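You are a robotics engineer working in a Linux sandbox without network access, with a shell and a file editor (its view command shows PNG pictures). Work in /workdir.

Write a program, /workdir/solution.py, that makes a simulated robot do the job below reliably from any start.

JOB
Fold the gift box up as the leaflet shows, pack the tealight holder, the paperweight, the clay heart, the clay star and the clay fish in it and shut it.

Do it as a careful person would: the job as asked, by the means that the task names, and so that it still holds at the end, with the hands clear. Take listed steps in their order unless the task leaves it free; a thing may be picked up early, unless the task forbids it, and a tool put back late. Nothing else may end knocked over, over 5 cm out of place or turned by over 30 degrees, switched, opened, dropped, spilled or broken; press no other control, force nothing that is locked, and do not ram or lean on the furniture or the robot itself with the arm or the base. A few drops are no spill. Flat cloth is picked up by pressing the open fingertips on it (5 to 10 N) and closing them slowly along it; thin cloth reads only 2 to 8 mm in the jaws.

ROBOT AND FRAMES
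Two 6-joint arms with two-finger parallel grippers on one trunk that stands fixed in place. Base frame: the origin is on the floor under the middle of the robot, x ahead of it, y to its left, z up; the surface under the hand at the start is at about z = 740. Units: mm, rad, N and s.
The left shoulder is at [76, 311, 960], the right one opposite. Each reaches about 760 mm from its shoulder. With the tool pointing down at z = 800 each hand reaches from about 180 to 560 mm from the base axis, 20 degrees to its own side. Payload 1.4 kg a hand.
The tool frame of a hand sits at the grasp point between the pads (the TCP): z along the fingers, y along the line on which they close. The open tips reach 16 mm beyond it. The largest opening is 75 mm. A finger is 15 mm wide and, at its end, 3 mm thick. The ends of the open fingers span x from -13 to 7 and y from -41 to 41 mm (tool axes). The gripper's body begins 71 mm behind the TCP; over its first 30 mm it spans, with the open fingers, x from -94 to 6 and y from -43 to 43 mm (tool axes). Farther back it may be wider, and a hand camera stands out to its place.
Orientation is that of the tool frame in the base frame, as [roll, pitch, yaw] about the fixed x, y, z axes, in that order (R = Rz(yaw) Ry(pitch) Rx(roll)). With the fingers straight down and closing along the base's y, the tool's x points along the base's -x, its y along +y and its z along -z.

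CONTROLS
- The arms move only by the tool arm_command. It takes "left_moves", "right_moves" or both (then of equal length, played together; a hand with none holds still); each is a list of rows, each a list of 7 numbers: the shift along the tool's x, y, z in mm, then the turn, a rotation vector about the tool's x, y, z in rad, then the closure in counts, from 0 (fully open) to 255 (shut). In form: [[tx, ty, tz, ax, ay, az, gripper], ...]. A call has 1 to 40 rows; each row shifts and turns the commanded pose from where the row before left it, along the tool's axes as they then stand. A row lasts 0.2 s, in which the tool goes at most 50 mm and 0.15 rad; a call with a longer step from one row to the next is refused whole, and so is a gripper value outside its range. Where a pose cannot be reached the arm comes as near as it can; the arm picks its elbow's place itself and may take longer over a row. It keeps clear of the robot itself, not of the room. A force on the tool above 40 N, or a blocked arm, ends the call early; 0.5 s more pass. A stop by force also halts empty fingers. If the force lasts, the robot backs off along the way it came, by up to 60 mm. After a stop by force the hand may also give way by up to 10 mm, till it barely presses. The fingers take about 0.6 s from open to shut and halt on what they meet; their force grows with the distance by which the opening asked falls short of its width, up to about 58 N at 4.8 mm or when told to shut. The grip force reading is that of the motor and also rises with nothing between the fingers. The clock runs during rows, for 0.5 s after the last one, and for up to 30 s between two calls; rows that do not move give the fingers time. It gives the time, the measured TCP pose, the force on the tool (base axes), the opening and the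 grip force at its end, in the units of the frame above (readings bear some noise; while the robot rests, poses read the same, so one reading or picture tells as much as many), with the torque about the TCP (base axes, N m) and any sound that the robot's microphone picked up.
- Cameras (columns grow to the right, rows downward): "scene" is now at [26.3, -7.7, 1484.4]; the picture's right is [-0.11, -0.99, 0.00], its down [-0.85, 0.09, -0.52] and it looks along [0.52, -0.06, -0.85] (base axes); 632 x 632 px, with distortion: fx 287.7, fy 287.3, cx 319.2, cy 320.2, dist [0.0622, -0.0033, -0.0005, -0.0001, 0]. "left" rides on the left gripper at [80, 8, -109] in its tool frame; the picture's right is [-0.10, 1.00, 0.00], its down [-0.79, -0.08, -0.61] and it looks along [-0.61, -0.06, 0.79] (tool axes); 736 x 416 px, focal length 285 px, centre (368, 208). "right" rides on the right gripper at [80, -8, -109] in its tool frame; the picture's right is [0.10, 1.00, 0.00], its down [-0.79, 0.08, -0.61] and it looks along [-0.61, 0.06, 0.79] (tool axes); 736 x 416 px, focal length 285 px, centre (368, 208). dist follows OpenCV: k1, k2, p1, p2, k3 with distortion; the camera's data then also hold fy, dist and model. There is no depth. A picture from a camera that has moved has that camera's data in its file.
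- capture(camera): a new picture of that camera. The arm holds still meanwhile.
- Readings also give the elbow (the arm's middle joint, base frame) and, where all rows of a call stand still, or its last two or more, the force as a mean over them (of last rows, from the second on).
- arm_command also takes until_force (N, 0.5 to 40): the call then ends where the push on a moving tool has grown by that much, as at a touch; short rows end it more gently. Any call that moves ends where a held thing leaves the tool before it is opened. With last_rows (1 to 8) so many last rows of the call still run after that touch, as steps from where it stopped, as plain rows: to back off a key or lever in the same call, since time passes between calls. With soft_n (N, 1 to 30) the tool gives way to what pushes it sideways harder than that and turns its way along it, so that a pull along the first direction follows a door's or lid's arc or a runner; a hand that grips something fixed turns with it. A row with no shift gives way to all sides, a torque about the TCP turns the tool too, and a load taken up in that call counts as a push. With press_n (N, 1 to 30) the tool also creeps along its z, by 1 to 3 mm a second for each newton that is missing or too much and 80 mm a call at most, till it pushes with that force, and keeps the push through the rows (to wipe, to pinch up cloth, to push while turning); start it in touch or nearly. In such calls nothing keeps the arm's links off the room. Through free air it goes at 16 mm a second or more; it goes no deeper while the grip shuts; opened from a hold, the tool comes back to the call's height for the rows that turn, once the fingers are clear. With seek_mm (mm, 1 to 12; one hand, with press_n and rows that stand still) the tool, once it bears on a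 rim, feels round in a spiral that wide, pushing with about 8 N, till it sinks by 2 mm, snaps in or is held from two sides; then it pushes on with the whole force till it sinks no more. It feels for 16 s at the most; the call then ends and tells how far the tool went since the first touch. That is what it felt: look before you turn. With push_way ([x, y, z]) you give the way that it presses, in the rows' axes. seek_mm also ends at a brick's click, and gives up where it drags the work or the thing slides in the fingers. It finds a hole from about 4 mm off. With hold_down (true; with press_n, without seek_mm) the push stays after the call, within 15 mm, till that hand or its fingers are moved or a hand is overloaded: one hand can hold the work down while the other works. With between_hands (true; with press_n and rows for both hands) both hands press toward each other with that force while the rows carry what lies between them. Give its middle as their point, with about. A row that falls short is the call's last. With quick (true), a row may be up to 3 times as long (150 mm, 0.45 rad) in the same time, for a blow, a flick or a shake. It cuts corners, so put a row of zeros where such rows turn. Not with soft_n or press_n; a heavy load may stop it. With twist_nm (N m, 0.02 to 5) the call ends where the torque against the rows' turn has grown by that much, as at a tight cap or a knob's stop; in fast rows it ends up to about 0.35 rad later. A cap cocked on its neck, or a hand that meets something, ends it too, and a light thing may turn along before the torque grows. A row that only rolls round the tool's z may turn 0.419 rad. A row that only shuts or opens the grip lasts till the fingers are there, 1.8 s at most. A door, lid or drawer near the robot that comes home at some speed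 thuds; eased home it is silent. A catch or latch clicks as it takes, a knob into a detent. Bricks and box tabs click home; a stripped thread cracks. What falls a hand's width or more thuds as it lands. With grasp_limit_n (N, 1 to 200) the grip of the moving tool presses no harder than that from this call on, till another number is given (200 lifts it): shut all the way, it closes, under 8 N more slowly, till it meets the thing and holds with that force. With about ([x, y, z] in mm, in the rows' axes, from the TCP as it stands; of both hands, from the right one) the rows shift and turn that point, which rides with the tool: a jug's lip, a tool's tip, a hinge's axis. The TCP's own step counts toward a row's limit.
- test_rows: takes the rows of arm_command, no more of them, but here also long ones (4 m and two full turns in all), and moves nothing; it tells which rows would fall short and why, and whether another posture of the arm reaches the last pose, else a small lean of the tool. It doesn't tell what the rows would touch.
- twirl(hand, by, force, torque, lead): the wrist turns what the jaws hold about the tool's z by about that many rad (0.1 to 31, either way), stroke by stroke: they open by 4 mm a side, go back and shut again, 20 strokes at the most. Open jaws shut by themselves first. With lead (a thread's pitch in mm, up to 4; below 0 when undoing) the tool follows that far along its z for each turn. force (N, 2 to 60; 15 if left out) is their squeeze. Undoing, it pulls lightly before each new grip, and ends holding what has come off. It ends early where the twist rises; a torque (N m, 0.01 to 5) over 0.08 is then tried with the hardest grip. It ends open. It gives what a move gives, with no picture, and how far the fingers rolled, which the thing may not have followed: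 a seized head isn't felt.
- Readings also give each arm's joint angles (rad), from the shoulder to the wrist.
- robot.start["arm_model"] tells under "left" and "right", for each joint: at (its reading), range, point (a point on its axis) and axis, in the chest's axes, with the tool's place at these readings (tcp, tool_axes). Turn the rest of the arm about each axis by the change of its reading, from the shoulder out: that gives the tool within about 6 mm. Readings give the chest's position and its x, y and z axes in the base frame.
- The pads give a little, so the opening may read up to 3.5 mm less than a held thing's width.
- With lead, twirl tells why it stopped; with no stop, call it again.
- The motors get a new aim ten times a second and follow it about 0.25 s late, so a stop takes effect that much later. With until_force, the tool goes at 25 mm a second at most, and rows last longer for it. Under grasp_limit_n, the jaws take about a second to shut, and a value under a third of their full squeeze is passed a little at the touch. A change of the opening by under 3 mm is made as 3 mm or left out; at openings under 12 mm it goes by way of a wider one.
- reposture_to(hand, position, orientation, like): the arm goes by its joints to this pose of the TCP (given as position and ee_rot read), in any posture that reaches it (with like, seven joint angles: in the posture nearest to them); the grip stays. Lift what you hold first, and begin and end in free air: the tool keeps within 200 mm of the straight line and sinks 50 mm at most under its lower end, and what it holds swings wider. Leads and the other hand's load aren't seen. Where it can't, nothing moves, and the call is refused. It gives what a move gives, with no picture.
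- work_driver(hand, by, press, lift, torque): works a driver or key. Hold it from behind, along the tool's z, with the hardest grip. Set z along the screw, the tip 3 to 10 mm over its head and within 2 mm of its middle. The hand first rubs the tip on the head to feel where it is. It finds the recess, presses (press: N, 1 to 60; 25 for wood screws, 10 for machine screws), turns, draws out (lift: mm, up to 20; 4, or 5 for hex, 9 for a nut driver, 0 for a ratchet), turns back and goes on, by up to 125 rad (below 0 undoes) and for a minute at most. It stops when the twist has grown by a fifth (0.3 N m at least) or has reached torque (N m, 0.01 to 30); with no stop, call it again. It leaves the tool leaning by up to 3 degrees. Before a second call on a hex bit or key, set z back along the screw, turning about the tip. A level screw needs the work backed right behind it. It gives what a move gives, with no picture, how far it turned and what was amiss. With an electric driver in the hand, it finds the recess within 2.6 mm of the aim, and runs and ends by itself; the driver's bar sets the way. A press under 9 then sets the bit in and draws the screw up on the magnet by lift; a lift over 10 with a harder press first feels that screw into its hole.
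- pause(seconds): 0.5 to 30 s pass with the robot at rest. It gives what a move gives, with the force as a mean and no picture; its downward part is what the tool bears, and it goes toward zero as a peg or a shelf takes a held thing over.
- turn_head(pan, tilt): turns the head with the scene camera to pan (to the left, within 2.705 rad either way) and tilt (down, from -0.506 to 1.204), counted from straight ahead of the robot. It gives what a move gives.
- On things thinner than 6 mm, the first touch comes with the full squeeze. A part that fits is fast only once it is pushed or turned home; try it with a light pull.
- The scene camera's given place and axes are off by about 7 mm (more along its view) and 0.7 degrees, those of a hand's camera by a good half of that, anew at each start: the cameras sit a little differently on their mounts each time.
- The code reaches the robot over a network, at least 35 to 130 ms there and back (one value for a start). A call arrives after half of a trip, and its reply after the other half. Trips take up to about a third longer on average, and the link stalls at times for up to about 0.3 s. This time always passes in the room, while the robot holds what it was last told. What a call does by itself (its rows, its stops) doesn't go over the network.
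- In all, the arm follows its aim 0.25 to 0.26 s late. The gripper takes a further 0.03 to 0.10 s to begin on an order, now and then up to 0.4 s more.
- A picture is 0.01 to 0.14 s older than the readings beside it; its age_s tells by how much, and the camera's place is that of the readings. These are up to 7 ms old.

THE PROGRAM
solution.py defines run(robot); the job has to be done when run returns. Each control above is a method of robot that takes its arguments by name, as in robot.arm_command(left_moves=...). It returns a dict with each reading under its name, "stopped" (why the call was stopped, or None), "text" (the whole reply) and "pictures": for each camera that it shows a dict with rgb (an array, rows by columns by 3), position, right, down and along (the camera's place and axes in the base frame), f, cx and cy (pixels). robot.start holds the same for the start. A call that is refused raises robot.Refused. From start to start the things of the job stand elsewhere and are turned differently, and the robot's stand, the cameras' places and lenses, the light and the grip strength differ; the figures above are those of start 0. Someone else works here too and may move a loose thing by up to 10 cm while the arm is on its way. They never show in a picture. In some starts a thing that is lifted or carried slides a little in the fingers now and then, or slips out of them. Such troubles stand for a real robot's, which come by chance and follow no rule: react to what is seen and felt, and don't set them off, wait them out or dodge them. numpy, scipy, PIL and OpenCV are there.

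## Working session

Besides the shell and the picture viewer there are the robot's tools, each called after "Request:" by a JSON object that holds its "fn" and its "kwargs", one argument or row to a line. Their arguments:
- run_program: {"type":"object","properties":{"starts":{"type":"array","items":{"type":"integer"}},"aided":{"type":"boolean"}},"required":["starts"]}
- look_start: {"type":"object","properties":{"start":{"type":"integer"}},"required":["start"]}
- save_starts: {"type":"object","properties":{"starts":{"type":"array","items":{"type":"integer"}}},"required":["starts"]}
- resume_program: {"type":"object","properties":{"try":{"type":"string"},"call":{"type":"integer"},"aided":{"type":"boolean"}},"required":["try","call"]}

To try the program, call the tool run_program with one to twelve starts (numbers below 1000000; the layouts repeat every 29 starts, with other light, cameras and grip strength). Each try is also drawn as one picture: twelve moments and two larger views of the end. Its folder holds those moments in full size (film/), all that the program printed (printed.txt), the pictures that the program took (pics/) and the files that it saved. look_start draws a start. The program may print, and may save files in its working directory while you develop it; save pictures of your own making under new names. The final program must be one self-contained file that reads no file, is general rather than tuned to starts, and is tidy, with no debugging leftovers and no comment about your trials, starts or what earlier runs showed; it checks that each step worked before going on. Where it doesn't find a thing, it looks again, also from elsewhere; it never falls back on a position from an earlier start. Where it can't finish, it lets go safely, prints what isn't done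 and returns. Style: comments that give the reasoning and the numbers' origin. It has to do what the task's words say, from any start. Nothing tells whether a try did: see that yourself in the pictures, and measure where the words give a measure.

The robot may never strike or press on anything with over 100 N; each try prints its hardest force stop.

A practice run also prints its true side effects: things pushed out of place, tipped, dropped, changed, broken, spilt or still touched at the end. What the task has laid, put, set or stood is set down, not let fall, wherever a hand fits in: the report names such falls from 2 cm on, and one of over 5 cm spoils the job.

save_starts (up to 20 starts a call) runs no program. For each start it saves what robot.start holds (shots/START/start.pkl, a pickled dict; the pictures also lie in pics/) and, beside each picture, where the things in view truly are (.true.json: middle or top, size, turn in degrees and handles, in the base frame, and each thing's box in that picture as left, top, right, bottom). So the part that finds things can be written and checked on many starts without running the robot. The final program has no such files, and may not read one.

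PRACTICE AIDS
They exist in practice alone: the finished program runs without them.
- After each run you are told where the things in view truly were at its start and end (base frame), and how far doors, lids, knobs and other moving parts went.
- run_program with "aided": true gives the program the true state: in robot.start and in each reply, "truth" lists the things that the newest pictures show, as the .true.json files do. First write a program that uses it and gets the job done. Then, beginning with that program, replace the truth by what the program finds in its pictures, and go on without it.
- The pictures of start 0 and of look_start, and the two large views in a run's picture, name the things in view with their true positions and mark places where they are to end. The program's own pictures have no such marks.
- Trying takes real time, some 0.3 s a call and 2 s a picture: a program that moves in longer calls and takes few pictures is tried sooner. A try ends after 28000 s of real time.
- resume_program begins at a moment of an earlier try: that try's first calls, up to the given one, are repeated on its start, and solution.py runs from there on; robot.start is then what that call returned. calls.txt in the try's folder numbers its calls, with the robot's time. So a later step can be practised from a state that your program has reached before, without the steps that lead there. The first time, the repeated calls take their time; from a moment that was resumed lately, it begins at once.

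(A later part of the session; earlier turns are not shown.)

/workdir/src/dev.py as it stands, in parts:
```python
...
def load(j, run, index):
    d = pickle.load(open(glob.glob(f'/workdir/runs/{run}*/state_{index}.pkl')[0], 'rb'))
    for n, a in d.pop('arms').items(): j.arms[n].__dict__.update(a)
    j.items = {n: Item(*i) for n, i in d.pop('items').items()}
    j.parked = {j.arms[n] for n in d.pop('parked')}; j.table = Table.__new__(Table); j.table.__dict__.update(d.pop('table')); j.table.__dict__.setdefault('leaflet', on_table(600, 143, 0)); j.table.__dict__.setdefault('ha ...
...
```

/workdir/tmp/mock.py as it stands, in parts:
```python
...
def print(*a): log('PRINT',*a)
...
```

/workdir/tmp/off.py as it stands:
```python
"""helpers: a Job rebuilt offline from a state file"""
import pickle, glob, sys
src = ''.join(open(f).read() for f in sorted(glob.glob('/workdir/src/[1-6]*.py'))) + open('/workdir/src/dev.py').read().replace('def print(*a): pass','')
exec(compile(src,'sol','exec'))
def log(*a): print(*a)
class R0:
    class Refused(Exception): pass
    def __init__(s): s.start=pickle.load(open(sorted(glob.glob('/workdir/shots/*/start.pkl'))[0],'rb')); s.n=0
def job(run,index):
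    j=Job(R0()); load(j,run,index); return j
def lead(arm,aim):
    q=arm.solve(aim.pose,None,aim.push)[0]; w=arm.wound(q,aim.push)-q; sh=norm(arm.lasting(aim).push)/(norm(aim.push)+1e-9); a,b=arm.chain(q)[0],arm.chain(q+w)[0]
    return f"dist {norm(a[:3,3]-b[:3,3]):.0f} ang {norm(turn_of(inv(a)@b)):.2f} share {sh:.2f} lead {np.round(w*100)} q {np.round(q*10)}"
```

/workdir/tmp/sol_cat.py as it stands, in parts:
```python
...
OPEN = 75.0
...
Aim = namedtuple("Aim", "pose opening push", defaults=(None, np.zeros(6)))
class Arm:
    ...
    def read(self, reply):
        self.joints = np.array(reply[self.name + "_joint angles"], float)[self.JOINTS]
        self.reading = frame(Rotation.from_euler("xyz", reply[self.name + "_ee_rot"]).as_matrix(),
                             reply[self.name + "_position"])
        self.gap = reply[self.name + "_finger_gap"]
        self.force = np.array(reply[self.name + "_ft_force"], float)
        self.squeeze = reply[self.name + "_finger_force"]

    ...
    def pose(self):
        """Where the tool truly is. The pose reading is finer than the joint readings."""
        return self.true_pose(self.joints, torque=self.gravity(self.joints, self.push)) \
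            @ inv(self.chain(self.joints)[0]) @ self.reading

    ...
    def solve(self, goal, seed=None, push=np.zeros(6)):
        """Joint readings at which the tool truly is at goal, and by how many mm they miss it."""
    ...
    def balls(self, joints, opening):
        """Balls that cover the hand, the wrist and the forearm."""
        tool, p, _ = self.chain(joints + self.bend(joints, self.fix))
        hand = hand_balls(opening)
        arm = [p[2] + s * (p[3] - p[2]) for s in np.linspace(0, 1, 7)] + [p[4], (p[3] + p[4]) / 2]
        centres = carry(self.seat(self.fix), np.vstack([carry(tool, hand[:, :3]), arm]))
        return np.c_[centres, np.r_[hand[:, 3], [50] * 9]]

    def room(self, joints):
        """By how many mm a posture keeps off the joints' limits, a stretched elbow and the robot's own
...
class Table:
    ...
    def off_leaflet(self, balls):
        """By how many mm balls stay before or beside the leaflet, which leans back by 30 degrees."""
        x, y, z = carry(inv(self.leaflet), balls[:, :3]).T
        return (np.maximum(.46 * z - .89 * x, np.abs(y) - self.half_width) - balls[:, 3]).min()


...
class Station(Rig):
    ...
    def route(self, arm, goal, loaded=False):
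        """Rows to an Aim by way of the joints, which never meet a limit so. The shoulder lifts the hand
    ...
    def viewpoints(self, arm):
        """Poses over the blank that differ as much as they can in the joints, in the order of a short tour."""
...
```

```bash
cd /workdir; dev/s 080; cat runs/080_start305/out.txt
```

```text
start290 1651s/2166r looks 4:6 5:4 12:3 13:4 19:2 | 4:left 4:T[the item has slipped out of the jaws] 4:T[the jaws did not get the clay star] 11:leftx2 19:left 19:T[the item has slipped out of the jaws] DONE call 602 real 2356
start293 1606s/2048r looks 4:4 5:4 6:3 11:7 12:3 13:3 20:6 | 11:left 20:T[the lid has sprung open]x4 FAILED Trouble('could not shut the lid')
start294 1554s/2025r looks 4:4 5:5 6:3 10:3 13:4 17:2 20:6 | 4:left 4:T[stopped in row 3 (left hand): the held t] 11:left FAILED Trouble('could not shut the lid')
start295 1294s/1539r looks 4:2 13:4 15:2 | 6:T[stopped in row 24 (right hand): the forc] 11:left DONE call 499 real 1708
start300 1360s/1719r looks 4:2 6:3 16:2 19:3 | 11:leftx3 19:T[the jaws did not get the clay star]x2 DONE call 513 real 1919
start302 1266s/1614r looks 4:2 6:3 | 11:leftx2 DONE call 493 real 1789
start305 3s/5r looks  | FAILED Trouble('stopped in row 16 (left hand): the arm was blocked; the commanded pose is now the measured one')
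start306 1286s/1573r looks 4:3 10:2 13:3 20:8 | 2:miss 11:leftx2 11:err-5.,0.8,0.4 20:T[stopped in row 8 (right hand): the arm w] 20:T[the lid has sprung open]x4 FAILED Trouble('could not shut the lid')
start309 1243s/1557r looks 5:3 20:6 | 11:left 20:T[the lid has sprung open]x4 FAILED Trouble('could not shut the lid')
start310 1367s/1681r looks 4:4 5:3 15:2 20:6 | 11:leftx2 20:T[the lid has sprung open]x4 FAILED Trouble('could not shut the lid')
start312 1323s/1600r looks 4:3 13:4 20:3 | 11:leftx2 DONE call 505 real 1807
start317 1346s/1673r looks 4:4 6:3 11:6 13:3 | 11:leftx2 DONE call 534 real 1865
== 0 find the blank (call 0, 0 s, real 0, near 0)
== 1 find the left arm's errors (call 3, 3 s, real 5, near 546)
left 168 0.12 [-1.9 -6.5 -7.9]
left 243 0.13 [-4.5 -4.1  1.1]
left 156 0.18 [-8.9 -5.3 16.3]
  lead left 14 [0. 0. 0.] [-4.2 -0.4 -0.5]
  lead right 2 [0. 0. 0.] [ 0.2 -0.1  0.5]
  !! 31.7 stopped in row 16 (left hand): the arm was blocked; the commanded pose is now the measured one []
== FAILED Trouble('stopped in row 16 (left hand): the arm was blocked; the commanded pose is now the measured one')
```

```bash
cd /workdir && for s in 293 294 306 309 310; do echo "#### $s"; sed -n '/== 20/,$p' runs/080_start$s/out.txt | cut -c1-190; done
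```

```text
#### 293
== 20 shut the box (call 557, 1606 s, real 2048, near 373)
  plan right 32.0 20.0 [ 0.4  0.5 -0.8] (16, array([ 2.8, 16.1,  5.4]))
    hold l miss [-1.1  2.7 -1.2] x [-1.3  0.8 17. ] gap 0.0 41.5   
    pushed r miss [ 0.  -3.4 -5.7]  gap 0.0 23.5  lid=18.1 back=90.5 err [-0.2 -0.5] -0.3 
 look 1663 box [374.7  12.9] -0.1 err [0.1 0.2] -0.1 fit 0.000 back=37() lid=9(5.6) flap=52(52.2) 
    pushed r miss [-1.1 -3.6 -4. ]  gap 0.0 23.2  top=92.9 lid=49.3 inner=86.3 err [0.1 0.2] -0.1 
    met l miss [1.3 6.6 4.9]  gap 45.8 0.1  flap=57.1 lid=62.8 back=87.9 err [0.1 1.2] -0.1 
    tuck l miss [1.5 5.5 4.7] x [-0.   1.1  1.4] gap 45.9 0.4  flap=60.2 back=90.5 err [0.1 0.6] -0.1 y 13
    tuck l miss [2.  3.9 2.6] x [-0.   1.9  2.3] gap 43.2 0.9  flap=67.6 lid=66.3 err [0.1 1. ] -0.1 y 14
    tuck l miss [1.8 0.5 2.7] x [-0.   1.8  2.4] gap 39.4 1.4  flap=75.3 lid=69.0 err [0.1 0.8] -0.1 y 14
    tuck l miss [ 1.8 -0.5 -0.4] x [-0.   1.7  2.2] gap 36.7 1.7  flap=84.9 err [0.1 0.5] -0.1 y 13
    tuck l miss [ 1.7 -1.5 -0.1] x [-0.   1.3  2. ] gap 36.7 2.0  flap=86.9 lid=74.0 err [0.1 0.3] -0.1 y 13
    tuck l miss [ 1.7 -0.3 -4.4] x [-0.   0.8  1.2] gap 36.7 1.9  flap=88.5 lid=76.0 err [ 0.1 -0.2] -0.1 y 13
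    tuck l miss [  1.7   0.4 -12.5] x [ 0.  -0.4 -1.1] gap 36.5 1.0  flap=85.4 back=86.2 nbe=89.8 lid=78.8 err [ 0.1 -2.1] -0.1 y 11
    tuck l miss [  0.7   2.3 -22.6] x [ 0.  -1.1 -2.8] gap 36.1 0.0  err [-0.9 -1.7] -0.1 y 10
    home l miss [ 5.3 -3.8 -6.2]  gap 74.9 0.0  flap=21.4 back=90.2 lid=87.6 err [-0.9 -3. ] -0.1 y 8
    home l miss [ 5.7 -3.2 -4.5]  gap 74.9 0.1  flap=12.2 err [-0.9 -3. ] -0.1 y 8
    home l miss [ 5.5 -2.8 -2.6]  gap 74.9 0.0  flap=-2.7 err [-0.9 -3. ] -0.1 y 8
    home l miss [ 5.4 -2.7 -2.5]  gap 74.9 0.1  err [-0.9 -3. ] -0.1 y 8
    home l miss [ 5.6 -2.5 -2. ]  gap 75.0 0.1  err [-0.9 -3. ] -0.1 y 8
    home l miss [ 5.8 -2.2 -0.9]  gap 75.0 0.0  flap=-15.4 err [-0.9 -3. ] -0.1 y 8
 look 1730 box [377.2  12.5] 0.8 err [0.6 1.8] 0.8 fit 0.001 back=44() lid=59(54.7) flap=13(-0.7) 
TROUBLE the lid has sprung open
 look 1730 box [377.1  12.5] 0.7 err [0.5 1.8] 0.7 fit 0.002 back=44() lid=59(54.7) flap=13(-0.7) 
TROUBLE the lid has sprung open
 look 1730 box [377.2  12.5] 0.8 err [0.6 1.8] 0.8 fit 0.003 back=44() lid=59(54.7) flap=13(-0.7) 
TROUBLE the lid has sprung open
 look 1730 box [377.1  12.5] 0.7 err [0.5 1.7] 0.7 fit 0.002 back=44() lid=58(54.7) flap=13(-0.7) 
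TROUBLE the lid has sprung open
 look 1730 box [377.2  12.5] 0.7 err [0.6 1.8] 0.7 fit 0.002 back=44() lid=59(54.7) flap=13(-0.7) 
== FAILED Trouble('could not shut the lid')
#### 294
== 20 shut the box (call 558, 1554 s, real 2025, near 423)
  plan right 16.5 20.0 [ 0.4  0.5 -0.8] (23, array([ 2. , 16. ,  5.9]))
    hold l miss [-4.3 -1.7 -2.2] x [-0.3  0.4 14.4] gap 0.0 41.1   
    pushed r miss [-0.8 -4.3 -9.8]  gap 0.0 28.2  lid=18.0 back=90.5 err [ 1.  -0.2] -0.3 
 look 1610 box [456.1  38.2] 1.0 err [ 2.1 -0.4] 0.0 fit 0.000 back=37() lid=9(5.4) flap=52(50.7) 
    pushed r miss [-1.9 -3.7 -9.1]  gap 0.0 27.8  lid=47.1 err [ 2.1 -0.4] 0.0 
    met l miss [4.5 5.9 5. ]  gap 48.5 0.3  flap=63.0 lid=61.1 back=87.9 err [ 2.1 -0.4] 0.0 
    tuck l miss [4.2 6.6 4.9] x [0.  1.1 1.3] gap 45.8 0.8  flap=70.5 back=90.5 err [2.1 2.2] 0.0 y 41
    tuck l miss [4.  4.3 2.5] x [0.  1.9 2. ] gap 42.9 0.8  flap=76.6 lid=63.6 err [2.1 2.6] 0.0 y 41
    tuck l miss [4.  2.3 0.8] x [0.  2.2 2.1] gap 39.0 1.0  flap=83.7 lid=65.5 err [1.1 2.6] 0.0 y 41
    tuck l miss [ 3.5  0.5 -2.1] x [0.  2.1 1.8] gap 36.3 1.0  flap=90.5 err [1.1 2.6] 0.0 y 41
    tuck l miss [ 3.3  0.7 -0.4] x [0.  2.2 1.8] gap 36.3 1.5  flap=94.9 lid=70.0 err [1.1 2.7] 0.0 y 41
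    tuck l miss [ 2.9  1.4 -2.6] x [0.  2.3 1.4] gap 36.3 1.4  lid=72.1 err [1.1 2.7] 1.0 y 41
    tuck l miss [ 2.5  1.6 -4.4] x [0.  2.4 0.8] gap 36.3 1.2  lid=74.5 err [1.1 2.7] 1.0 y 41
    tuck l miss [  1.    2.6 -14.2] x [ 0.   2.1 -1.2] gap 36.2 0.2  err [0.1 2.4] 1.0 y 41
    home l miss [ -5.2  11.5 -31.6]  gap 74.7 0.1  flap=89.2 back=86.1 top=90.2 inner=89.0 nbe=89.3 lid=79.3 err [-0.9  0.8] 1.0 y 40
    home l miss [ -5.2  12.2 -31.4]  gap 74.9 0.0  err [-0.9  0.8] 1.0 y 40
    home l miss [ -5.2  12.5 -31.3]  gap 74.7 0.1  err [-0.9  1.8] 1.0 y 40
    home l miss [ -5.2  12.6 -31.4]  gap 74.9 0.0  err [-0.9  1.8] 1.0 y 40
    home l miss [ -5.4  12.6 -30.4]  gap 74.9 0.2  err [-0.9  1.8] 1.0 y 40
    home l miss [ -4.9  12.2 -27.6]  gap 74.9 0.8  err [-0.9  1.8] 1.0 y 40
 look 1676 box [460.3  55. ] 0.3 err [ 1.3 -2.6] 0.3 fit 0.000 back=88() lid=78() flap=74(89.4) no: fish,older,eight,heart, star
    home l miss [ -3.4   1.  -34.3]  gap 74.7 0.1  err [ 1.3 -2.6] 0.3 y 55
    home l miss [ -3.4   1.3 -34. ]  gap 74.6 0.1  err [ 1.3 -2.6] 0.3 y 55
    home l miss [ -3.5   1.3 -34.2]  gap 74.7 0.1  err [ 1.3 -2.6] 0.3 y 55
    home l miss [ -3.7   1.4 -34.4]  gap 74.7 0.0  err [ 1.3 -2.6] 0.3 y 55
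    home l miss [ -3.7   1.4 -34.6]  gap 74.7 0.1  err [ 1.3 -2.6] 0.3 y 55
    home l miss [ -2.7   1.  -32.3]  gap 74.7 0.0  err [ 1.3 -2.6] 0.3 y 55
 look 1703 box [461.9  78.2] 1.0 err [ 1.9 -2.4] 0.0 fit 0.000 back=87() lid=79() flap=75(89.4) no: fish,older,eight,heart, star
    home l miss [ -3.6   0.8 -34.1]  gap 74.7 0.0  err [ 0.9 -2.4] 0.0 y 78
    home l miss [ -3.7   0.9 -34.2]  gap 74.7 0.1  err [ 0.9 -2.4] 0.0 y 78
    home l miss [ -4.    1.1 -34.3]  gap 74.6 0.0  err [ 0.9 -2.4] 0.0 y 78
    home l miss [ -4.1   1.1 -34.5]  gap 74.7 0.0  err [ 0.9 -2.4] 0.0 y 78
    home l miss [ -4.1   1.1 -34.5]  gap 74.7 0.0  err [ 0.9 -2.4] 0.0 y 78
    home l miss [ -3.4   0.9 -32.1]  gap 74.7 0.1  err [ 0.9 -1.4] 0.0 y 78
 look 1730 box [463.9  99.1] 1.4  fit 0.000 back=88() lid=80() flap=74(89.4) no: fish,older,eight,heart, star
    home l miss [ -3.3  -0.8 -34.7]  gap 74.6 0.2   y 99
    home l miss [ -3.3  -0.7 -34.9]  gap 74.7 0.0   y 99
    home l miss [ -3.4  -0.7 -35. ]  gap 74.7 0.0   y 99
    home l miss [ -3.4  -0.5 -35.1]  gap 74.6 0.0   y 99
    home l miss [ -3.5  -0.6 -35.3]  gap 74.6 0.0   y 99
    home l miss [ -2.   -0.7 -31.5]  gap 74.6 0.1   y 99
 look 1755 box [464.  116.5] 2.1  fit 0.000 back=88() lid=79(79.4) flap=75(89.4) no: fish,older,eight,heart, star
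    home l miss [ -3.3   0.3 -34.4]  gap 74.7 0.2   y 117
    home l miss [ -3.4   0.5 -34.4]  gap 74.7 0.1   y 117
    home l miss [ -3.6   0.6 -34.5]  gap 74.7 0.2   y 117
    home l miss [ -3.6   0.9 -34.6]  gap 74.7 0.1   y 117
    home l miss [ -3.5   0.9 -34.6]  gap 74.7 0.1   y 117
    home l miss [ -2.2   0.6 -31.1]  gap 74.7 0.0   y 117
 look 1781 box [463.7 136.7] 2.8  fit 0.000 back=90() lid=77(79.4) flap=76(89.4) no: fish,older,eight,heart, star
== FAILED Trouble('could not shut the lid')
#### 306
== 20 shut the box (call 454, 1286 s, real 1573, near 393)
  plan right 18.8 20.0 [ 0.4  0.5 -0.8] (-3, array([ 35.3, -10. ,   4.1]))
    slid r miss [-7.9  0.5 -2.2] x [3.8 0.4 0. ] gap 0.0 45.0   
    slid l miss [ 3.4 -4.3 -1.1] x [ 5.6 -1.   0. ] gap 0.0 44.8   
 look 1323 box [422.2  10.2] 4.2 err [-0.6  0.1] 0.2 fit 0.000 
  plan right 31.8 20.0 [ 0.4  0.5 -0.8] (5, array([17.8,  6.1,  5.4]))
  lead left 63 [ -3.3  -0.2 -12. ] [ 1.   0.7 -0.6]
  lead right 112 [ -5.   -0.1 -12. ] [ 1.8  0.5 -0.3]
  !! 1339.7 stopped in row 8 (right hand): the arm was blocked (hand on something outside); the commanded pose is now the measured one []
TROUBLE stopped in row 8 (right hand): the arm was blocked (hand on something outside); the commanded pose is now the measured one
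 look 1352 box [416.6  10.3] 2.8 err [-0.3  0.2] -0.2 fit 0.000 
  plan right 33.3 20.0 [ 0.4  0.5 -0.8] (9, array([17.8,  6.1,  5.4]))
    hold l miss [-1.4 -0.5 -1. ] x [-0.4 -0.3 14. ] gap 0.0 44.4   
    pushed r miss [-0.8 -3.2 -6.9]  gap 0.0 26.8  lid=18.3 back=90.5 fbe=90.1 err [-0.3 -0.8] -0.2 
 look 1412 box [416.8  10.8] 3.3 err [-0.  -0.3] 0.3 fit 0.000 back=37() lid=10(5.7) flap=55(54.7) 
    pushed r miss [-1.3 -3.5 -5.3]  gap 0.0 26.6  top=86.1 lid=49.1 inner=93.1 err [-0.  -0.3] 0.3 
    met l miss [0.2 7.7 2.2]  gap 45.5 0.6  flap=61.3 lid=61.3 back=88.2 err [-0.   0.7] 0.3 
    tuck l miss [0.4 6.  1.8] x [0.1 0.9 0.7] gap 45.5 0.5  flap=65.3 back=90.5 err [-0.   0.9] 0.3 y 11
    tuck l miss [0.7 3.8 1.7] x [0.1 1.6 1.3] gap 42.7 0.7  flap=72.7 lid=64.9 err [-0.   0.9] 0.3 y 11
    tuck l miss [0.5 1.3 0.4] x [0.1 1.9 1.5] gap 38.8 1.4  flap=81.4 lid=67.0 err [-0.   0.9] 0.3 y 11
    tuck l miss [ 0.4 -0.7 -2.6] x [0.1 1.5 0.9] gap 36.0 1.4  flap=87.1 err [-0.   0.8] 0.3 y 11
    tuck l miss [ 0.3 -0.9 -1.2] x [0.1 1.2 0.7] gap 36.0 1.2  flap=92.4 lid=71.7 err [-0.  1.] 0.3 y 11
    tuck l miss [ 0.5 -0.2 -2.4] x [0.1 1.  0.2] gap 36.0 1.4  lid=74.3 err [-0.   0.9] 0.3 y 11
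    tuck l miss [  0.7   1.  -10.4] x [ 0.   0.4 -1.5] gap 36.0 0.2  err [-0.   0.6] 0.3 y 11
    tuck l miss [  0.7   1.  -20. ] x [-0.  -0.6 -2.9] gap 35.7 0.1  flap=88.7 back=86.2 nbe=90.1 lid=78.5 err [ 0.1 -2.1] 0.3 y 8
    home l miss [ 5.8 -6.2 -7. ]  gap 74.9 0.1  flap=26.9 back=90.4 lid=87.1 err [ 0.2 -1.8] 0.3 y 6
    home l miss [ 5.7 -6.2 -5.8]  gap 74.9 0.0  flap=19.6 err [ 0.2 -1.8] 0.3 y 6
    home l miss [ 5.6 -5.8 -3.5]  gap 74.9 0.0  flap=4.3 err [ 0.2 -1.8] 0.3 y 6
    home l miss [ 5.8 -5.5 -3.1]  gap 74.9 0.0  flap=2.7 err [ 0.2 -1.8] 0.3 y 6
    home l miss [ 5.9 -5.2 -2.8]  gap 74.9 0.1  flap=0.7 top=90.0 inner=89.2 err [ 0.2 -1.8] 0.3 y 6
    home l miss [ 6.3 -5.1 -2.5]  gap 74.9 0.0  flap=-1.5 top=91.8 inner=87.4 err [ 0.2 -1.8] 0.3 y 6
 look 1481 box [418.    9.1] 3.9 err [0.1 1. ] 0.9 fit 0.001 back=45() lid=56(53.6) flap=49() 
TROUBLE the lid has sprung open
 look 1481 box [417.9   9. ] 3.8 err [-0.  1.] 0.8 fit 0.001 back=45() lid=57(53.6) flap=48() 
TROUBLE the lid has sprung open
 look 1481 box [417.9   9.1] 3.9 err [0.1 1. ] 0.9 fit 0.001 back=45() lid=56(53.6) flap=48() 
TROUBLE the lid has sprung open
 look 1481 box [418.    9.1] 3.9 err [0.1 1. ] 0.9 fit 0.000 back=45() lid=56(53.6) flap=49() 
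TROUBLE the lid has sprung open
 look 1481 box [417.9   9.1] 3.9 err [0.  1.1] 0.9 fit 0.001 back=45() lid=57(53.6) flap=48() 
== FAILED Trouble('could not shut the lid')
#### 309
== 20 shut the box (call 432, 1243 s, real 1557, near 317)
  plan right 34.2 20.0 [ 0.4  0.5 -0.8] (16, array([ 2.8, 16.1,  5.4]))
    hold l miss [-1.1 -1.6 -0.8] x [-3.2  0.2 13.5] gap 0.0 39.3   
    pushed r miss [-0.4 -4.3 -7.1]  gap 0.0 22.7  lid=18.0 err [-0.4  0.4] 0.1 
 look 1299 box [380.2  13.5] 1.2 err [-0.4  0.7] 0.2 fit 0.000 back=38() lid=8(5.5) flap=52(51.1) 
    pushed r miss [-1.7 -5.  -5.1]  gap 0.0 22.5  top=89.5 lid=49.1 inner=89.7 back=90.5 err [-0.4  0.7] 0.2 
    met l miss [1.2 9.4 1.8]  gap 48.6 0.6  flap=55.8 lid=61.8 back=87.9 err [-0.4  0.7] 0.2 
    tuck l miss [1.5 7.7 1.2] x [0.  1.1 0.8] gap 46.0 1.1  back=90.5 flap=61.8 err [-0.4  1.9] 0.2 y 15
    tuck l miss [1.6 4.2 0.9] x [0.  1.9 1.3] gap 42.9 0.7  flap=68.4 lid=65.2 err [-0.4  2.2] 0.2 y 15
    tuck l miss [1.7 0.8 1. ] x [0.  2.1 1.6] gap 39.5 2.2  flap=74.6 lid=68.0 err [-0.4  2.1] 0.2 y 15
    tuck l miss [ 1.7 -1.7  0.1] x [0.  1.8 1.4] gap 36.5 1.3  flap=82.9 lid=70.2 err [-0.4  1.9] 0.2 y 15
    tuck l miss [ 1.7 -1.1 -0.6] x [0.  1.5 1.2] gap 36.5 0.9  flap=87.0 lid=73.3 err [-0.4  1.7] 0.2 y 14
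    tuck l miss [ 1.8 -0.1 -3.3] x [0.  1.1 0.6] gap 36.5 0.8  lid=75.6 err [-0.4  1.4] 0.2 y 14
    tuck l miss [  2.    0.8 -11.3] x [ 0.   0.2 -1.5] gap 36.5 0.3  err [-0.4  0.7] 0.2 y 13
    tuck l miss [  1.7   1.5 -21.1] x [-0.  -0.7 -2.9] gap 36.1 0.0  flap=84.9 back=86.1 fbe=89.3 nbe=89.3 lid=78.8 err [-0.3 -1.2] 0.2 y 12
    home l miss [ 5.9 -4.9 -7. ]  gap 74.9 0.1  flap=24.8 back=90.4 lid=87.2 err [-0.3 -1.8] -0.8 y 10
    home l miss [ 5.8 -4.6 -5.8]  gap 74.9 0.0  flap=19.6 err [-0.3 -1.8] -0.8 y 10
    home l miss [ 5.9 -4.4 -4. ]  gap 74.9 0.0  flap=7.1 err [-0.3 -1.8] -0.8 y 10
    home l miss [ 6.1 -4.3 -2.9]  gap 74.9 0.0  flap=0.5 err [-0.3 -1.8] -0.8 y 10
    home l miss [ 6.1 -4.1 -2.7]  gap 74.9 0.0  err [-0.3 -1.8] -0.8 y 10
    home l miss [ 6.4 -4.3 -2.8]  gap 74.9 0.0  err [-0.3 -1.8] -0.8 y 10
 look 1364 box [380.3  13. ] 2.5 err [-0.2  1.2] 1.5 fit 0.006 back=46() lid=55(53.5) flap=27(16.1) 
TROUBLE the lid has sprung open
 look 1364 box [380.6  12.7] 2.2 err [0.  0.9] 1.2 fit 0.011 back=45() lid=56(53.5) flap=48(16.1) 
TROUBLE the lid has sprung open
 look 1364 box [380.6  12.6] 2.1 err [0.  0.8] 1.1 fit 0.012 back=46() lid=55(53.5) flap=49(16.1) 
TROUBLE the lid has sprung open
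 look 1364 box [380.5  12.6] 2.0 err [0.  0.8] 1.0 fit 0.012 back=46() lid=55(53.5) flap=50(16.1) 
TROUBLE the lid has sprung open
 look 1364 box [380.5  12.6] 2.0 err [-0.   0.8] 1.0 fit 0.012 back=46() lid=55(53.5) flap=50(16.1) 
== FAILED Trouble('could not shut the lid')
#### 310
== 20 shut the box (call 472, 1367 s, real 1681, near 379)
  plan right 29.1 20.0 [ 0.4  0.4 -0.8] (19, array([-9.8, 20. ,  4.4]))
    hold l miss [-2.5 -1.7 -1.1] x [-2.6  2.6 15.1] gap 0.0 38.8   
    pushed r miss [-0.4 -1.9 -7.4]  gap 0.0 29.7  lid=17.0 err [ 0.2 -0.2] 0.1 
 look 1424 box [396.9   9.4] -1.7 err [0.9 0.2] 0.3 fit 0.000 back=36() lid=9(4.5) flap=50(50.0) 
    pushed r miss [ 0.3 -2.  -5.1]  gap 0.0 29.7  lid=47.8 back=90.5 err [0.9 0.2] 0.3 
    met l miss [-0.4  3.9  3.5]  gap 48.6 0.6  flap=58.4 lid=58.1 err [0.9 0.2] 0.3 
    tuck l miss [0.1 5.4 2.7] x [-0.   0.9  0.9] gap 45.6 0.8  flap=63.5 lid=60.8 err [1.  0.9] 0.3 y 11
    tuck l miss [0.3 3.7 1. ] x [-0.   1.6  1.4] gap 42.9 0.5  flap=74.1 lid=63.3 err [1.  1.2] 0.3 y 11
    tuck l miss [ 0.5  1.8 -1.6] x [-0.1  1.8  1.2] gap 39.1 1.4  flap=81.5 err [1.  1.3] 0.3 y 11
    tuck l miss [ 0.6 -0.8 -1.9] x [-0.   1.4  0.8] gap 36.1 1.0  flap=87.5 lid=66.9 err [1.  1.3] 0.3 y 11
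    tuck l miss [ 0.7 -0.7 -0. ] x [-0.   1.2  0.7] gap 36.1 1.1  flap=91.7 lid=70.6 err [1.  1.2] 0.3 y 11
    tuck l miss [ 0.4  0.  -0.8] x [-0.   1.2  0.6] gap 36.1 1.6  flap=93.6 lid=73.0 err [1.  1.3] 0.3 y 12
    tuck l miss [ 0.5  0.8 -6.4] x [-0.   0.8 -0.6] gap 36.1 1.1  err [1.  1.4] 0.3 y 12
    tuck l miss [  0.4   1.9 -16.3] x [ 0.  -0.1 -3. ] gap 35.7 0.0  err [1.  1.3] 0.3 y 12
    home l miss [ 3.3 -4.7 -6.6]  gap 74.9 0.0  flap=23.2 nbe=91.1 lid=87.8 err [ 0.9 -0.9] 0.3 y 8
    home l miss [ 3.1 -4.9 -5. ]  gap 74.9 0.0  flap=13.1 err [ 0.9 -0.9] 0.3 y 8
    home l miss [ 3.3 -4.4 -4.2]  gap 74.9 0.1  flap=6.4 err [ 0.9 -0.9] 0.3 y 8
    home l miss [ 3.4 -4.4 -3.5]  gap 74.9 0.1  flap=4.3 top=87.0 inner=92.2 err [ 0.9 -0.9] 0.3 y 8
    home l miss [ 3.4 -4.8 -3.1]  gap 74.9 0.0  flap=1.0 top=89.7 inner=89.5 err [ 0.9 -0.9] 0.3 y 8
    home l miss [ 3.  -4.3 -1.9]  gap 74.9 0.1  flap=-16.4 err [ 0.9 -0.9] 0.3 y 8
 look 1492 box [398.2  10.2] -1.2 err [2.3 0. ] 0.8 fit 0.003 back=47() lid=55(54.5) flap=12(-0.8) 
TROUBLE the lid has sprung open
 look 1492 box [398.1  10.3] -1.2 err [2.1 0.1] 0.8 fit 0.003 back=47() lid=55(54.5) flap=10(-0.8) 
TROUBLE the lid has sprung open
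 look 1492 box [397.9  10.3] -1.2 err [2.  0.1] 0.8 fit 0.003 back=48() lid=55(54.5) flap=11(-0.8) 
TROUBLE the lid has sprung open
 look 1492 box [397.9  10.2] -1.2 err [2. 0.] 0.8 fit 0.003 back=47() lid=55(54.5) flap=10(-0.8) 
TROUBLE the lid has sprung open
 look 1492 box [397.8  10.3] -1.2 err [1.9 0.1] 0.8 fit 0.003 back=48() lid=55(54.5) flap=11(-0.8) 
== FAILED Trouble('could not shut the lid')
```

```bash
cd /workdir && for s in 290 295 300 302 312 317; do echo "#### $s"; sed -n '/== 20/,$p' runs/080_start$s/out.txt | grep -v 'hold l\|plan right' | cut -c1-150; done; grep -n "20 shut" runs/080_start*/out.txt
```

```text
#### 290
== 20 shut the box (call 562, 1651 s, real 2166, near 315)
    pushed r miss [-0.4 -1.6 -7.2]  gap 0.0 30.2  lid=17.2 back=90.5 err [-1.1 -0. ] -0.3 
 look 1708 box [383.8   6.7] -0.8 err [-0.3  0.3] 0.2 fit 0.000 back=38(40.1) lid=7(4.6) flap=54(53.7) 
    pushed r miss [-0.7 -1.1 -5.8]  gap 0.0 29.6  top=87.7 lid=47.3 inner=91.5 err [-0.3  0.3] 0.2 
    met l miss [0.1 7.9 3.4]  gap 45.6 0.4  flap=63.7 lid=60.0 back=88.9 err [-0.3  2.3] 0.2 
    tuck l miss [0.1 5.7 3.7] x [-0.   1.   1.2] gap 45.8 0.9  flap=67.1 back=90.5 lid=61.8 err [-0.4  1.6] 0.2 y 6
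    tuck l miss [0.5 5.2 0.2] x [-0.   1.9  1.7] gap 42.8 0.8  flap=75.9 err [-0.4  1.9] 0.2 y 6
    tuck l miss [0.3 2.3 0.1] x [-0.   2.3  1.9] gap 39.0 1.0  flap=83.0 lid=65.8 err [-0.4  1.8] 0.2 y 6
    tuck l miss [ 0.5 -0.8  0.4] x [-0.   2.2  1.9] gap 36.1 1.7  flap=88.8 lid=68.2 err [-0.4  1.8] 0.2 y 6
    tuck l miss [ 0.6  0.6 -3.7] x [-0.   2.   1.2] gap 36.1 0.9  flap=93.7 lid=69.8 err [-0.4  1.8] 0.2 y 6
    tuck l miss [ 0.6  0.5 -1.9] x [-0.   1.9  0.9] gap 36.1 0.7  lid=73.3 err [-0.4  1.9] 0.2 y 6
    tuck l miss [ 0.5  0.7 -6.1] x [-0.   1.5 -0.2] gap 36.1 0.5  err [-0.4  1.8] 0.2 y 6
    tuck l miss [-1.   2.1 -5.3] x [-0.   1.6 -1. ] gap 36.1 1.9  flap=97.2 lid=77.0 err [-0.4  1.9] 0.2 y 6
    home l miss [ 0.8 -0.4  0.7]  gap 75.0 0.1  flap=85.2 back=87.6 nbe=89.5 lid=93.3 err [ -1.4 -14. ] -0.8 y 5
 look 1766 box [384.2  19.2] -0.2  fit 0.000 back=87() lid=96() flap=88(85.1) no: fish,older,eight,heart, star
== DONE call 602 real 2356
#### 295
== 20 shut the box (call 459, 1294 s, real 1539, near 373)
    pushed r miss [ 2.1 -2.3 -6.8]  gap 0.0 32.2  lid=17.0 back=90.5 err [ 0.3 -0.3] -1.1 
 look 1350 box [386.8  14.9] -1.7 err [1.1 0.7] -0.7 fit 0.000 back=36() lid=8(4.3) flap=54(53.6) 
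    pushed r miss [ 1.  -3.3 -5.4]  gap 0.0 31.8  top=91.6 lid=48.0 inner=87.6 err [1.1 0.7] -0.7 
    met l miss [-1.8  8.8  3.8]  gap 48.1 0.3  flap=63.0 lid=63.0 back=86.5 err [1.1 0.7] -0.7 
    tuck l miss [-1.9  6.6  5. ] x [-0.   1.3  1.5] gap 45.1 1.1  flap=71.4 back=90.5 err [1.2 1.6] -0.7 y 16
    tuck l miss [-1.7  4.8  0.4] x [-0.1  2.1  2. ] gap 42.2 1.2  flap=76.5 lid=63.5 err [1.2 1.6] -0.7 y 16
    tuck l miss [-1.7  2.2  1. ] x [-0.1  2.2  2. ] gap 38.5 1.3  flap=85.1 lid=66.5 err [1.2 1.5] -0.7 y 16
    tuck l miss [-1.4  0.3 -2.2] x [-0.1  2.1  1.6] gap 35.9 1.3  flap=90.8 err [1.1 1.2] -0.7 y 15
    tuck l miss [-1.3  0.2 -0.8] x [-0.1  2.1  1.5] gap 35.9 1.4  flap=95.1 lid=71.8 err [1.1 0.9] -0.7 y 15
    tuck l miss [-1.2  0.2  0.3] x [-0.1  2.2  1.5] gap 35.9 1.7  lid=75.3 err [1.1 0.9] -0.7 y 15
    tuck l miss [-1.5  0.7  0.5] x [-0.1  2.4  1.7] gap 35.9 1.3  flap=97.8 lid=78.4 err [1.1 0.8] -0.7 y 15
    tuck l miss [-1.2  1.8 -1.7] x [-0.1  2.6  1.5] gap 35.9 1.6  lid=81.5 err [1.1 0.8] -0.7 y 15
    home l miss [ 1.8 -2.8  2.5]  gap 75.1 0.0  flap=84.4 lid=94.5 nbe=89.5 err [  1.1 -40.7] -1.7 y 13
 look 1408 box [386.2  53.1] -0.4 err [ 0.5 -0. ] -0.4 fit 0.000 back=87() lid=98() flap=88(84.2) no: fish,older,eight,heart, star
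== DONE call 499 real 1708
#### 300
== 20 shut the box (call 473, 1360 s, real 1719, near 335)
    pushed r miss [-1.2 -3.  -7.1]  gap 0.0 0.0  lid=17.7 err [-1.1 -0.6] -0.9 
 look 1415 box [394.9  19.1] 1.5 err [-0.2  0.2] -0.5 fit 0.003 back=39() lid=6(5.1) flap=57(56.5) no: fish
    pushed r miss [-2.6 -3.  -6.7]  gap 0.0 0.6  top=91.9 lid=47.6 inner=87.3 back=90.5 err [-0.2  0.2] -0.5 
    met l miss [ 3.2 10.1  2. ]  gap 47.5 0.7  flap=65.3 lid=62.5 back=86.8 err [-0.2  0.2] -0.5 
    tuck l miss [3.3 7.3 2.7] x [0.  1.2 1.1] gap 44.8 0.3  flap=73.2 back=90.5 err [-0.3  0.7] -0.5 y 20
    tuck l miss [3.  4.8 0.7] x [0.1 2.1 1.7] gap 42.1 1.7  flap=76.7 lid=64.0 err [-0.3  0.7] -0.5 y 20
    tuck l miss [3.  1.2 1.5] x [0.1 2.3 2. ] gap 39.4 1.3  flap=82.9 lid=67.1 err [-0.3  0.6] -0.5 y 19
    tuck l miss [ 3.3 -0.2 -1.2] x [0.1 2.1 1.7] gap 36.5 1.1  flap=91.0 err [-0.3  0.6] -0.5 y 19
    tuck l miss [ 3.3 -0.1 -0.9] x [0.1 2.  1.5] gap 36.5 0.9  flap=94.5 lid=71.5 err [-0.3  0.7] -0.5 y 20
    tuck l miss [ 3.2  0.2 -0.8] x [0.1 2.  1.4] gap 36.5 0.7  flap=96.1 lid=74.6 err [-0.3  0.5] -0.5 y 19
    tuck l miss [ 3.2  0.1 -1.2] x [0.1 1.9 1.2] gap 36.5 1.3  lid=77.8 err [-0.2  0.3] -0.5 y 19
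    tuck l miss [ 3.3  1.3 -0.5] x [0.1 2.3 1.2] gap 36.5 1.3  lid=81.9 err [-0.2  0.4] -0.5 y 19
    home l miss [ 7.9 -6.7  2.3]  gap 74.8 0.0  flap=84.5 lid=94.7 back=87.7 nbe=89.5 err [  2.8 -46.2] -1.5 y 18
 look 1472 box [393.1  62. ] 2.7  fit 0.000 back=87() lid=97() flap=88(84.5) no: fish,older,eight,heart, star
== DONE call 513 real 1919
#### 302
== 20 shut the box (call 453, 1266 s, real 1614, near 375)
    pushed r miss [-0.7 -0.4 -6.4]  gap 0.0 37.4  lid=16.8 err [-0.2  0.6] 0.3 
 look 1323 box [393.5  12.4] 0.4 err [0.1 0.7] 0.4 fit 0.000 back=36() lid=8(4.1) flap=53(52.4) 
    pushed r miss [-2.  -0.6 -4.8]  gap 0.0 37.4  top=89.8 lid=47.6 inner=89.4 back=90.5 err [ 0.1 -0.3] 0.4 
    met l miss [1.2 5.7 1. ]  gap 48.6 0.4  flap=61.0 lid=57.9 err [ 0.1 -0.3] 0.4 
    tuck l miss [1.7 5.2 2.2] x [0.  0.9 0.9] gap 45.8 1.2  flap=65.7 lid=61.0 err [0.1 1.1] 0.4 y 13
    tuck l miss [ 1.8  4.3 -0.8] x [0.  1.6 1.1] gap 42.9 0.6  flap=75.1 lid=62.8 err [0.  1.3] 0.4 y 13
    tuck l miss [1.8 0.6 0.2] x [0.  1.8 1.2] gap 39.1 1.2  flap=82.2 lid=65.9 err [0.1 1.1] 0.4 y 13
    tuck l miss [ 1.9 -1.1 -0.6] x [0.  1.5 1. ] gap 36.3 1.1  flap=90.3 lid=67.8 err [0.1 0.9] 0.4 y 13
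    tuck l miss [ 2.  -1.2 -2.2] x [0.  0.9 0.4] gap 36.3 1.1  lid=71.2 err [0.1 0.4] 0.4 y 12
    tuck l miss [ 2.  -0.2 -0.3] x [0.  0.8 0.3] gap 36.3 1.3  flap=95.2 lid=74.9 err [0.1 0.4] 0.4 y 12
    tuck l miss [ 1.9  0.4 -0.6] x [0.  0.9 0.3] gap 36.3 1.2  lid=77.7 err [0.1 0.4] 0.4 y 12
    tuck l miss [ 1.9  0.9 -0.7] x [0.  1.1 0.2] gap 36.3 0.7  lid=81.5 err [0.1 0.5] 0.4 y 12
    home l miss [ 5.8 -6.4  3.1]  gap 74.8 0.1  top=92.0 flap=83.6 lid=94.6 nbe=89.6 fbe=89.6 err [  1.1 -33. ] -0.6 y 11
 look 1380 box [392.3  43.5] 1.5  fit 0.000 back=86() lid=97() flap=88(83.6) no: fish,older,eight,heart, star
== DONE call 493 real 1789
#### 312
== 20 shut the box (call 452, 1323 s, real 1600, near 380)
    pushed r miss [ 1.5 -1.4 -5. ]  gap 0.0 17.4  lid=17.1 err [0.1 0.1] -0.2 
 look 1383 box [367.9  12.8] 1.1 err [0.6 0.6] 0.1 fit 0.000 back=35() lid=9(4.5) flap=52(51.7) 
    pushed r miss [-0.1 -2.3 -4.6]  gap 0.0 18.0  lid=48.3 back=90.5 err [0.6 0.6] 0.1 
    met l miss [0.6 4.6 4. ]  gap 48.6 0.5  flap=61.3 lid=59.6 err [0.6 0.6] 0.1 
    tuck l miss [1.6 4.8 3.5] x [0.  0.9 1.1] gap 45.4 0.8  flap=65.9 lid=61.2 err [0.6 1.3] 0.1 y 14
    tuck l miss [1.5 3.6 1.4] x [0.  1.7 1.8] gap 42.6 0.6  flap=75.7 lid=63.4 err [0.6 1.3] 0.1 y 14
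    tuck l miss [1.8 1.4 0.1] x [0.  1.9 1.9] gap 39.0 0.7  flap=83.2 lid=65.4 err [0.6 1.5] 0.1 y 14
    tuck l miss [ 1.6 -0.3 -2.1] x [0.  1.7 1.5] gap 36.2 1.0  flap=90.2 err [0.6 1.4] 0.1 y 14
    tuck l miss [ 1.6 -0.6 -1.3] x [0.  1.4 1.1] gap 36.2 0.8  flap=93.1 lid=70.3 err [0.6 1.2] 0.1 y 13
    tuck l miss [ 1.6  0.2 -0.5] x [0.  1.4 1.1] gap 36.2 1.9  flap=95.2 lid=73.6 err [0.6 1.2] 0.1 y 13
    tuck l miss [ 1.9  0.4 -1.4] x [0.  1.4 0.9] gap 36.2 1.5  lid=76.1 err [0.6 1.3] 0.1 y 14
    tuck l miss [ 1.6  1.2 -1. ] x [0.  1.6 0.8] gap 36.2 0.8  lid=80.0 err [0.6 1.3] 0.1 y 14
    home l miss [  4.5  -4.8 -10.2]  gap 74.9 0.1  flap=90.0 top=85.1 lid=87.1 back=87.1 nbe=89.4 fbe=89.4 err [  2.6 -52.1] -2.9 y 12
    home l miss [  4.5  -4.9 -10. ]  gap 74.6 0.1  err [  2.6 -52.1] -2.9 y 12
    home l miss [ 4.4 -5.4 -9.8]  gap 74.6 0.1  err [  2.6 -52.1] -2.9 y 12
    home l miss [ 4.2 -5.6 -9.5]  gap 74.6 0.1  err [  2.6 -52.1] -2.9 y 12
    home l miss [ 4.3 -5.5 -9.3]  gap 74.6 0.1  err [  2.6 -52.1] -2.9 y 12
    home l miss [ 4.2 -5.7 -8.9]  gap 74.6 0.1  err [  2.6 -52.1] -2.9 y 12
 look 1450 box [366.6  63.7] 4.5 err [ 1.3 -0.6] 0.5 fit 0.000 back=87() lid=89() flap=88(89.4) no: fish,older,eight,heart, star
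    home l miss [-0.9 -0.9  3.1]  gap 74.9 0.1  flap=84.6 lid=93.8 err [ 1.3 -0.6] 0.5 y 64
 look 1469 box [366.4  64.3] 4.5 err [1.1 0.1] 0.5 fit 0.000 back=87() lid=97() flap=88(84.4) no: fish,older,eight,heart, star
== DONE call 505 real 1807
#### 317
== 20 shut the box (call 494, 1346 s, real 1673, near 418)
    pushed r miss [-0.8 -2.9 -7.1]  gap 0.0 39.4  lid=17.5 err [-0.1 -1.9] 0.1 
 look 1404 box [430.6  40.2] 0.3 err [ 0.4 -1.1] 0.3 fit 0.000 back=39() lid=7(4.9) flap=57(59.1) 
    pushed r miss [-1.6 -1.5 -3.2]  gap 0.0 39.2  lid=48.5 back=90.5 err [ 0.4 -1.1] 0.3 
    met l miss [1.6 8.4 3.9]  gap 45.1 1.3  flap=69.1 lid=61.9 back=87.5 err [ 0.4 -1.1] 0.3 
    tuck l miss [1.8 8.  2.9] x [0.  1.3 1.1] gap 45.1 0.5  flap=73.9 back=90.5 err [0.4 0.3] 0.3 y 42
    tuck l miss [1.9 5.8 0.4] x [0.  2.3 1.5] gap 42.1 0.5  flap=76.6 lid=63.6 err [0.4 0.1] 0.3 y 41
    tuck l miss [1.8 2.6 0.5] x [0.  2.5 1.7] gap 39.3 1.4  flap=82.4 lid=66.5 err [0.4 0.1] 0.3 y 41
    tuck l miss [ 2.   0.6 -2.6] x [0.  2.4 1.2] gap 36.5 1.0  flap=87.5 err [0.4 0.1] 0.3 y 41
    tuck l miss [ 2.2 -0.7 -1.9] x [0.  2.1 0.8] gap 36.5 0.9  flap=89.1 lid=71.0 err [0.4 0. ] 0.3 y 41
    tuck l miss [ 2.2  0.4 -1.5] x [0.  2.1 0.6] gap 36.5 1.4  flap=90.8 lid=73.8 err [0.4 0.3] 0.3 y 42
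    tuck l miss [ 1.9  1.3 -9.5] x [ 0.   1.7 -0.9] gap 36.4 0.2  err [ 0.4 -0. ] 0.3 y 41
    tuck l miss [ 0.6  2.2 -4.2] x [ 0.   1.9 -1.4] gap 36.5 0.5  flap=97.3 err [0.4 0.3] 0.3 y 42
    home l miss [ 4.4 -3.4  1.9]  gap 74.8 0.2  top=85.3 flap=85.3 back=87.7 nbe=89.7 lid=93.8 err [  1.4 -13.4] -0.7 y 41
 look 1465 box [429.7  53.2] 1.7 err [ 0.5 -1.1] 0.7 fit 0.000 back=87() lid=96() flap=88() no: fish,older,eight,heart, star
== DONE call 534 real 1865
runs/080_start290/out.txt:334:== 20 shut the box (call 562, 1651 s, real 2166, near 315)
runs/080_start293/out.txt:333:== 20 shut the box (call 557, 1606 s, real 2048, near 373)
runs/080_start294/out.txt:324:== 20 shut the box (call 558, 1554 s, real 2025, near 423)
runs/080_start295/out.txt:282:== 20 shut the box (call 459, 1294 s, real 1539, near 373)
runs/080_start300/out.txt:289:== 20 shut the box (call 473, 1360 s, real 1719, near 335)
runs/080_start302/out.txt:282:== 20 shut the box (call 453, 1266 s, real 1614, near 375)
runs/080_start306/out.txt:271:== 20 shut the box (call 454, 1286 s, real 1573, near 393)
runs/080_start309/out.txt:264:== 20 shut the box (call 432, 1243 s, real 1557, near 317)
runs/080_start310/out.txt:277:== 20 shut the box (call 472, 1367 s, real 1681, near 379)
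runs/080_start312/out.txt:267:== 20 shut the box (call 452, 1323 s, real 1600, near 380)
runs/080_start317/out.txt:292:== 20 shut the box (call 494, 1346 s, real 1673, near 418)
```

```bash
cd /workdir && tail -5 runs/080_start305/calls.txt | cut -c1-300; cat > tmp/t5.py <<'E'
exec(open('/workdir/tmp/off.py').read())
j=job('080_start305',1)
L=pickle.load(open('/workdir/runs/080_start305/log.pkl','rb'))
a=j.left
np.set_printoptions(precision=2)
print(a.limits.T)
for c,d,r in L: print(c, r['left_joint angles'], r['left_position'])
P=j.viewpoints(a)
for p in P: print(a.solve(p)[0], p[:3,3])
for i in range(len(P)):
    rt=j.route(a,Aim(P[i],OPEN)); q=a.aim_joints; out=[]
    for aim in rt:
        q,m=a.solve(aim.pose,q); out.append(np.r_[q,m,a.room(q),j.table.off_leaflet(a.balls(q,OPEN)),aim.pose[:3,3]])
    a.aim,a.aim_joints=P[i],q
    out=np.array(out); print(i,len(rt),'miss',out[:,6].max().round(1),'room',out[:,7].min().round(1),'leaf',out[:,8].min().round(1))
    if i==3: print(out)
E
python tmp/t5.py
```

```text
7 15.3 s capture
8 24.4 s arm_command
9 26.9 s arm_command
10 27.0 s capture
11 31.7 s arm_command
[[-2.58 -1.54  0.42 -1.54  0.03 -2.06]
 [ 3.02  2.06  3.05  1.54  3.11  2.06]]Traceback (most recent call last):
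  File "/workdir/tmp/t5.py", line 7, in <module>
    for c,d,r in L: print(c, r['left_joint angles'], r['left_position'])
                             ~^^^^^^^^^^^^^^^^^^^^^
KeyError: 'left_joint angles'
```

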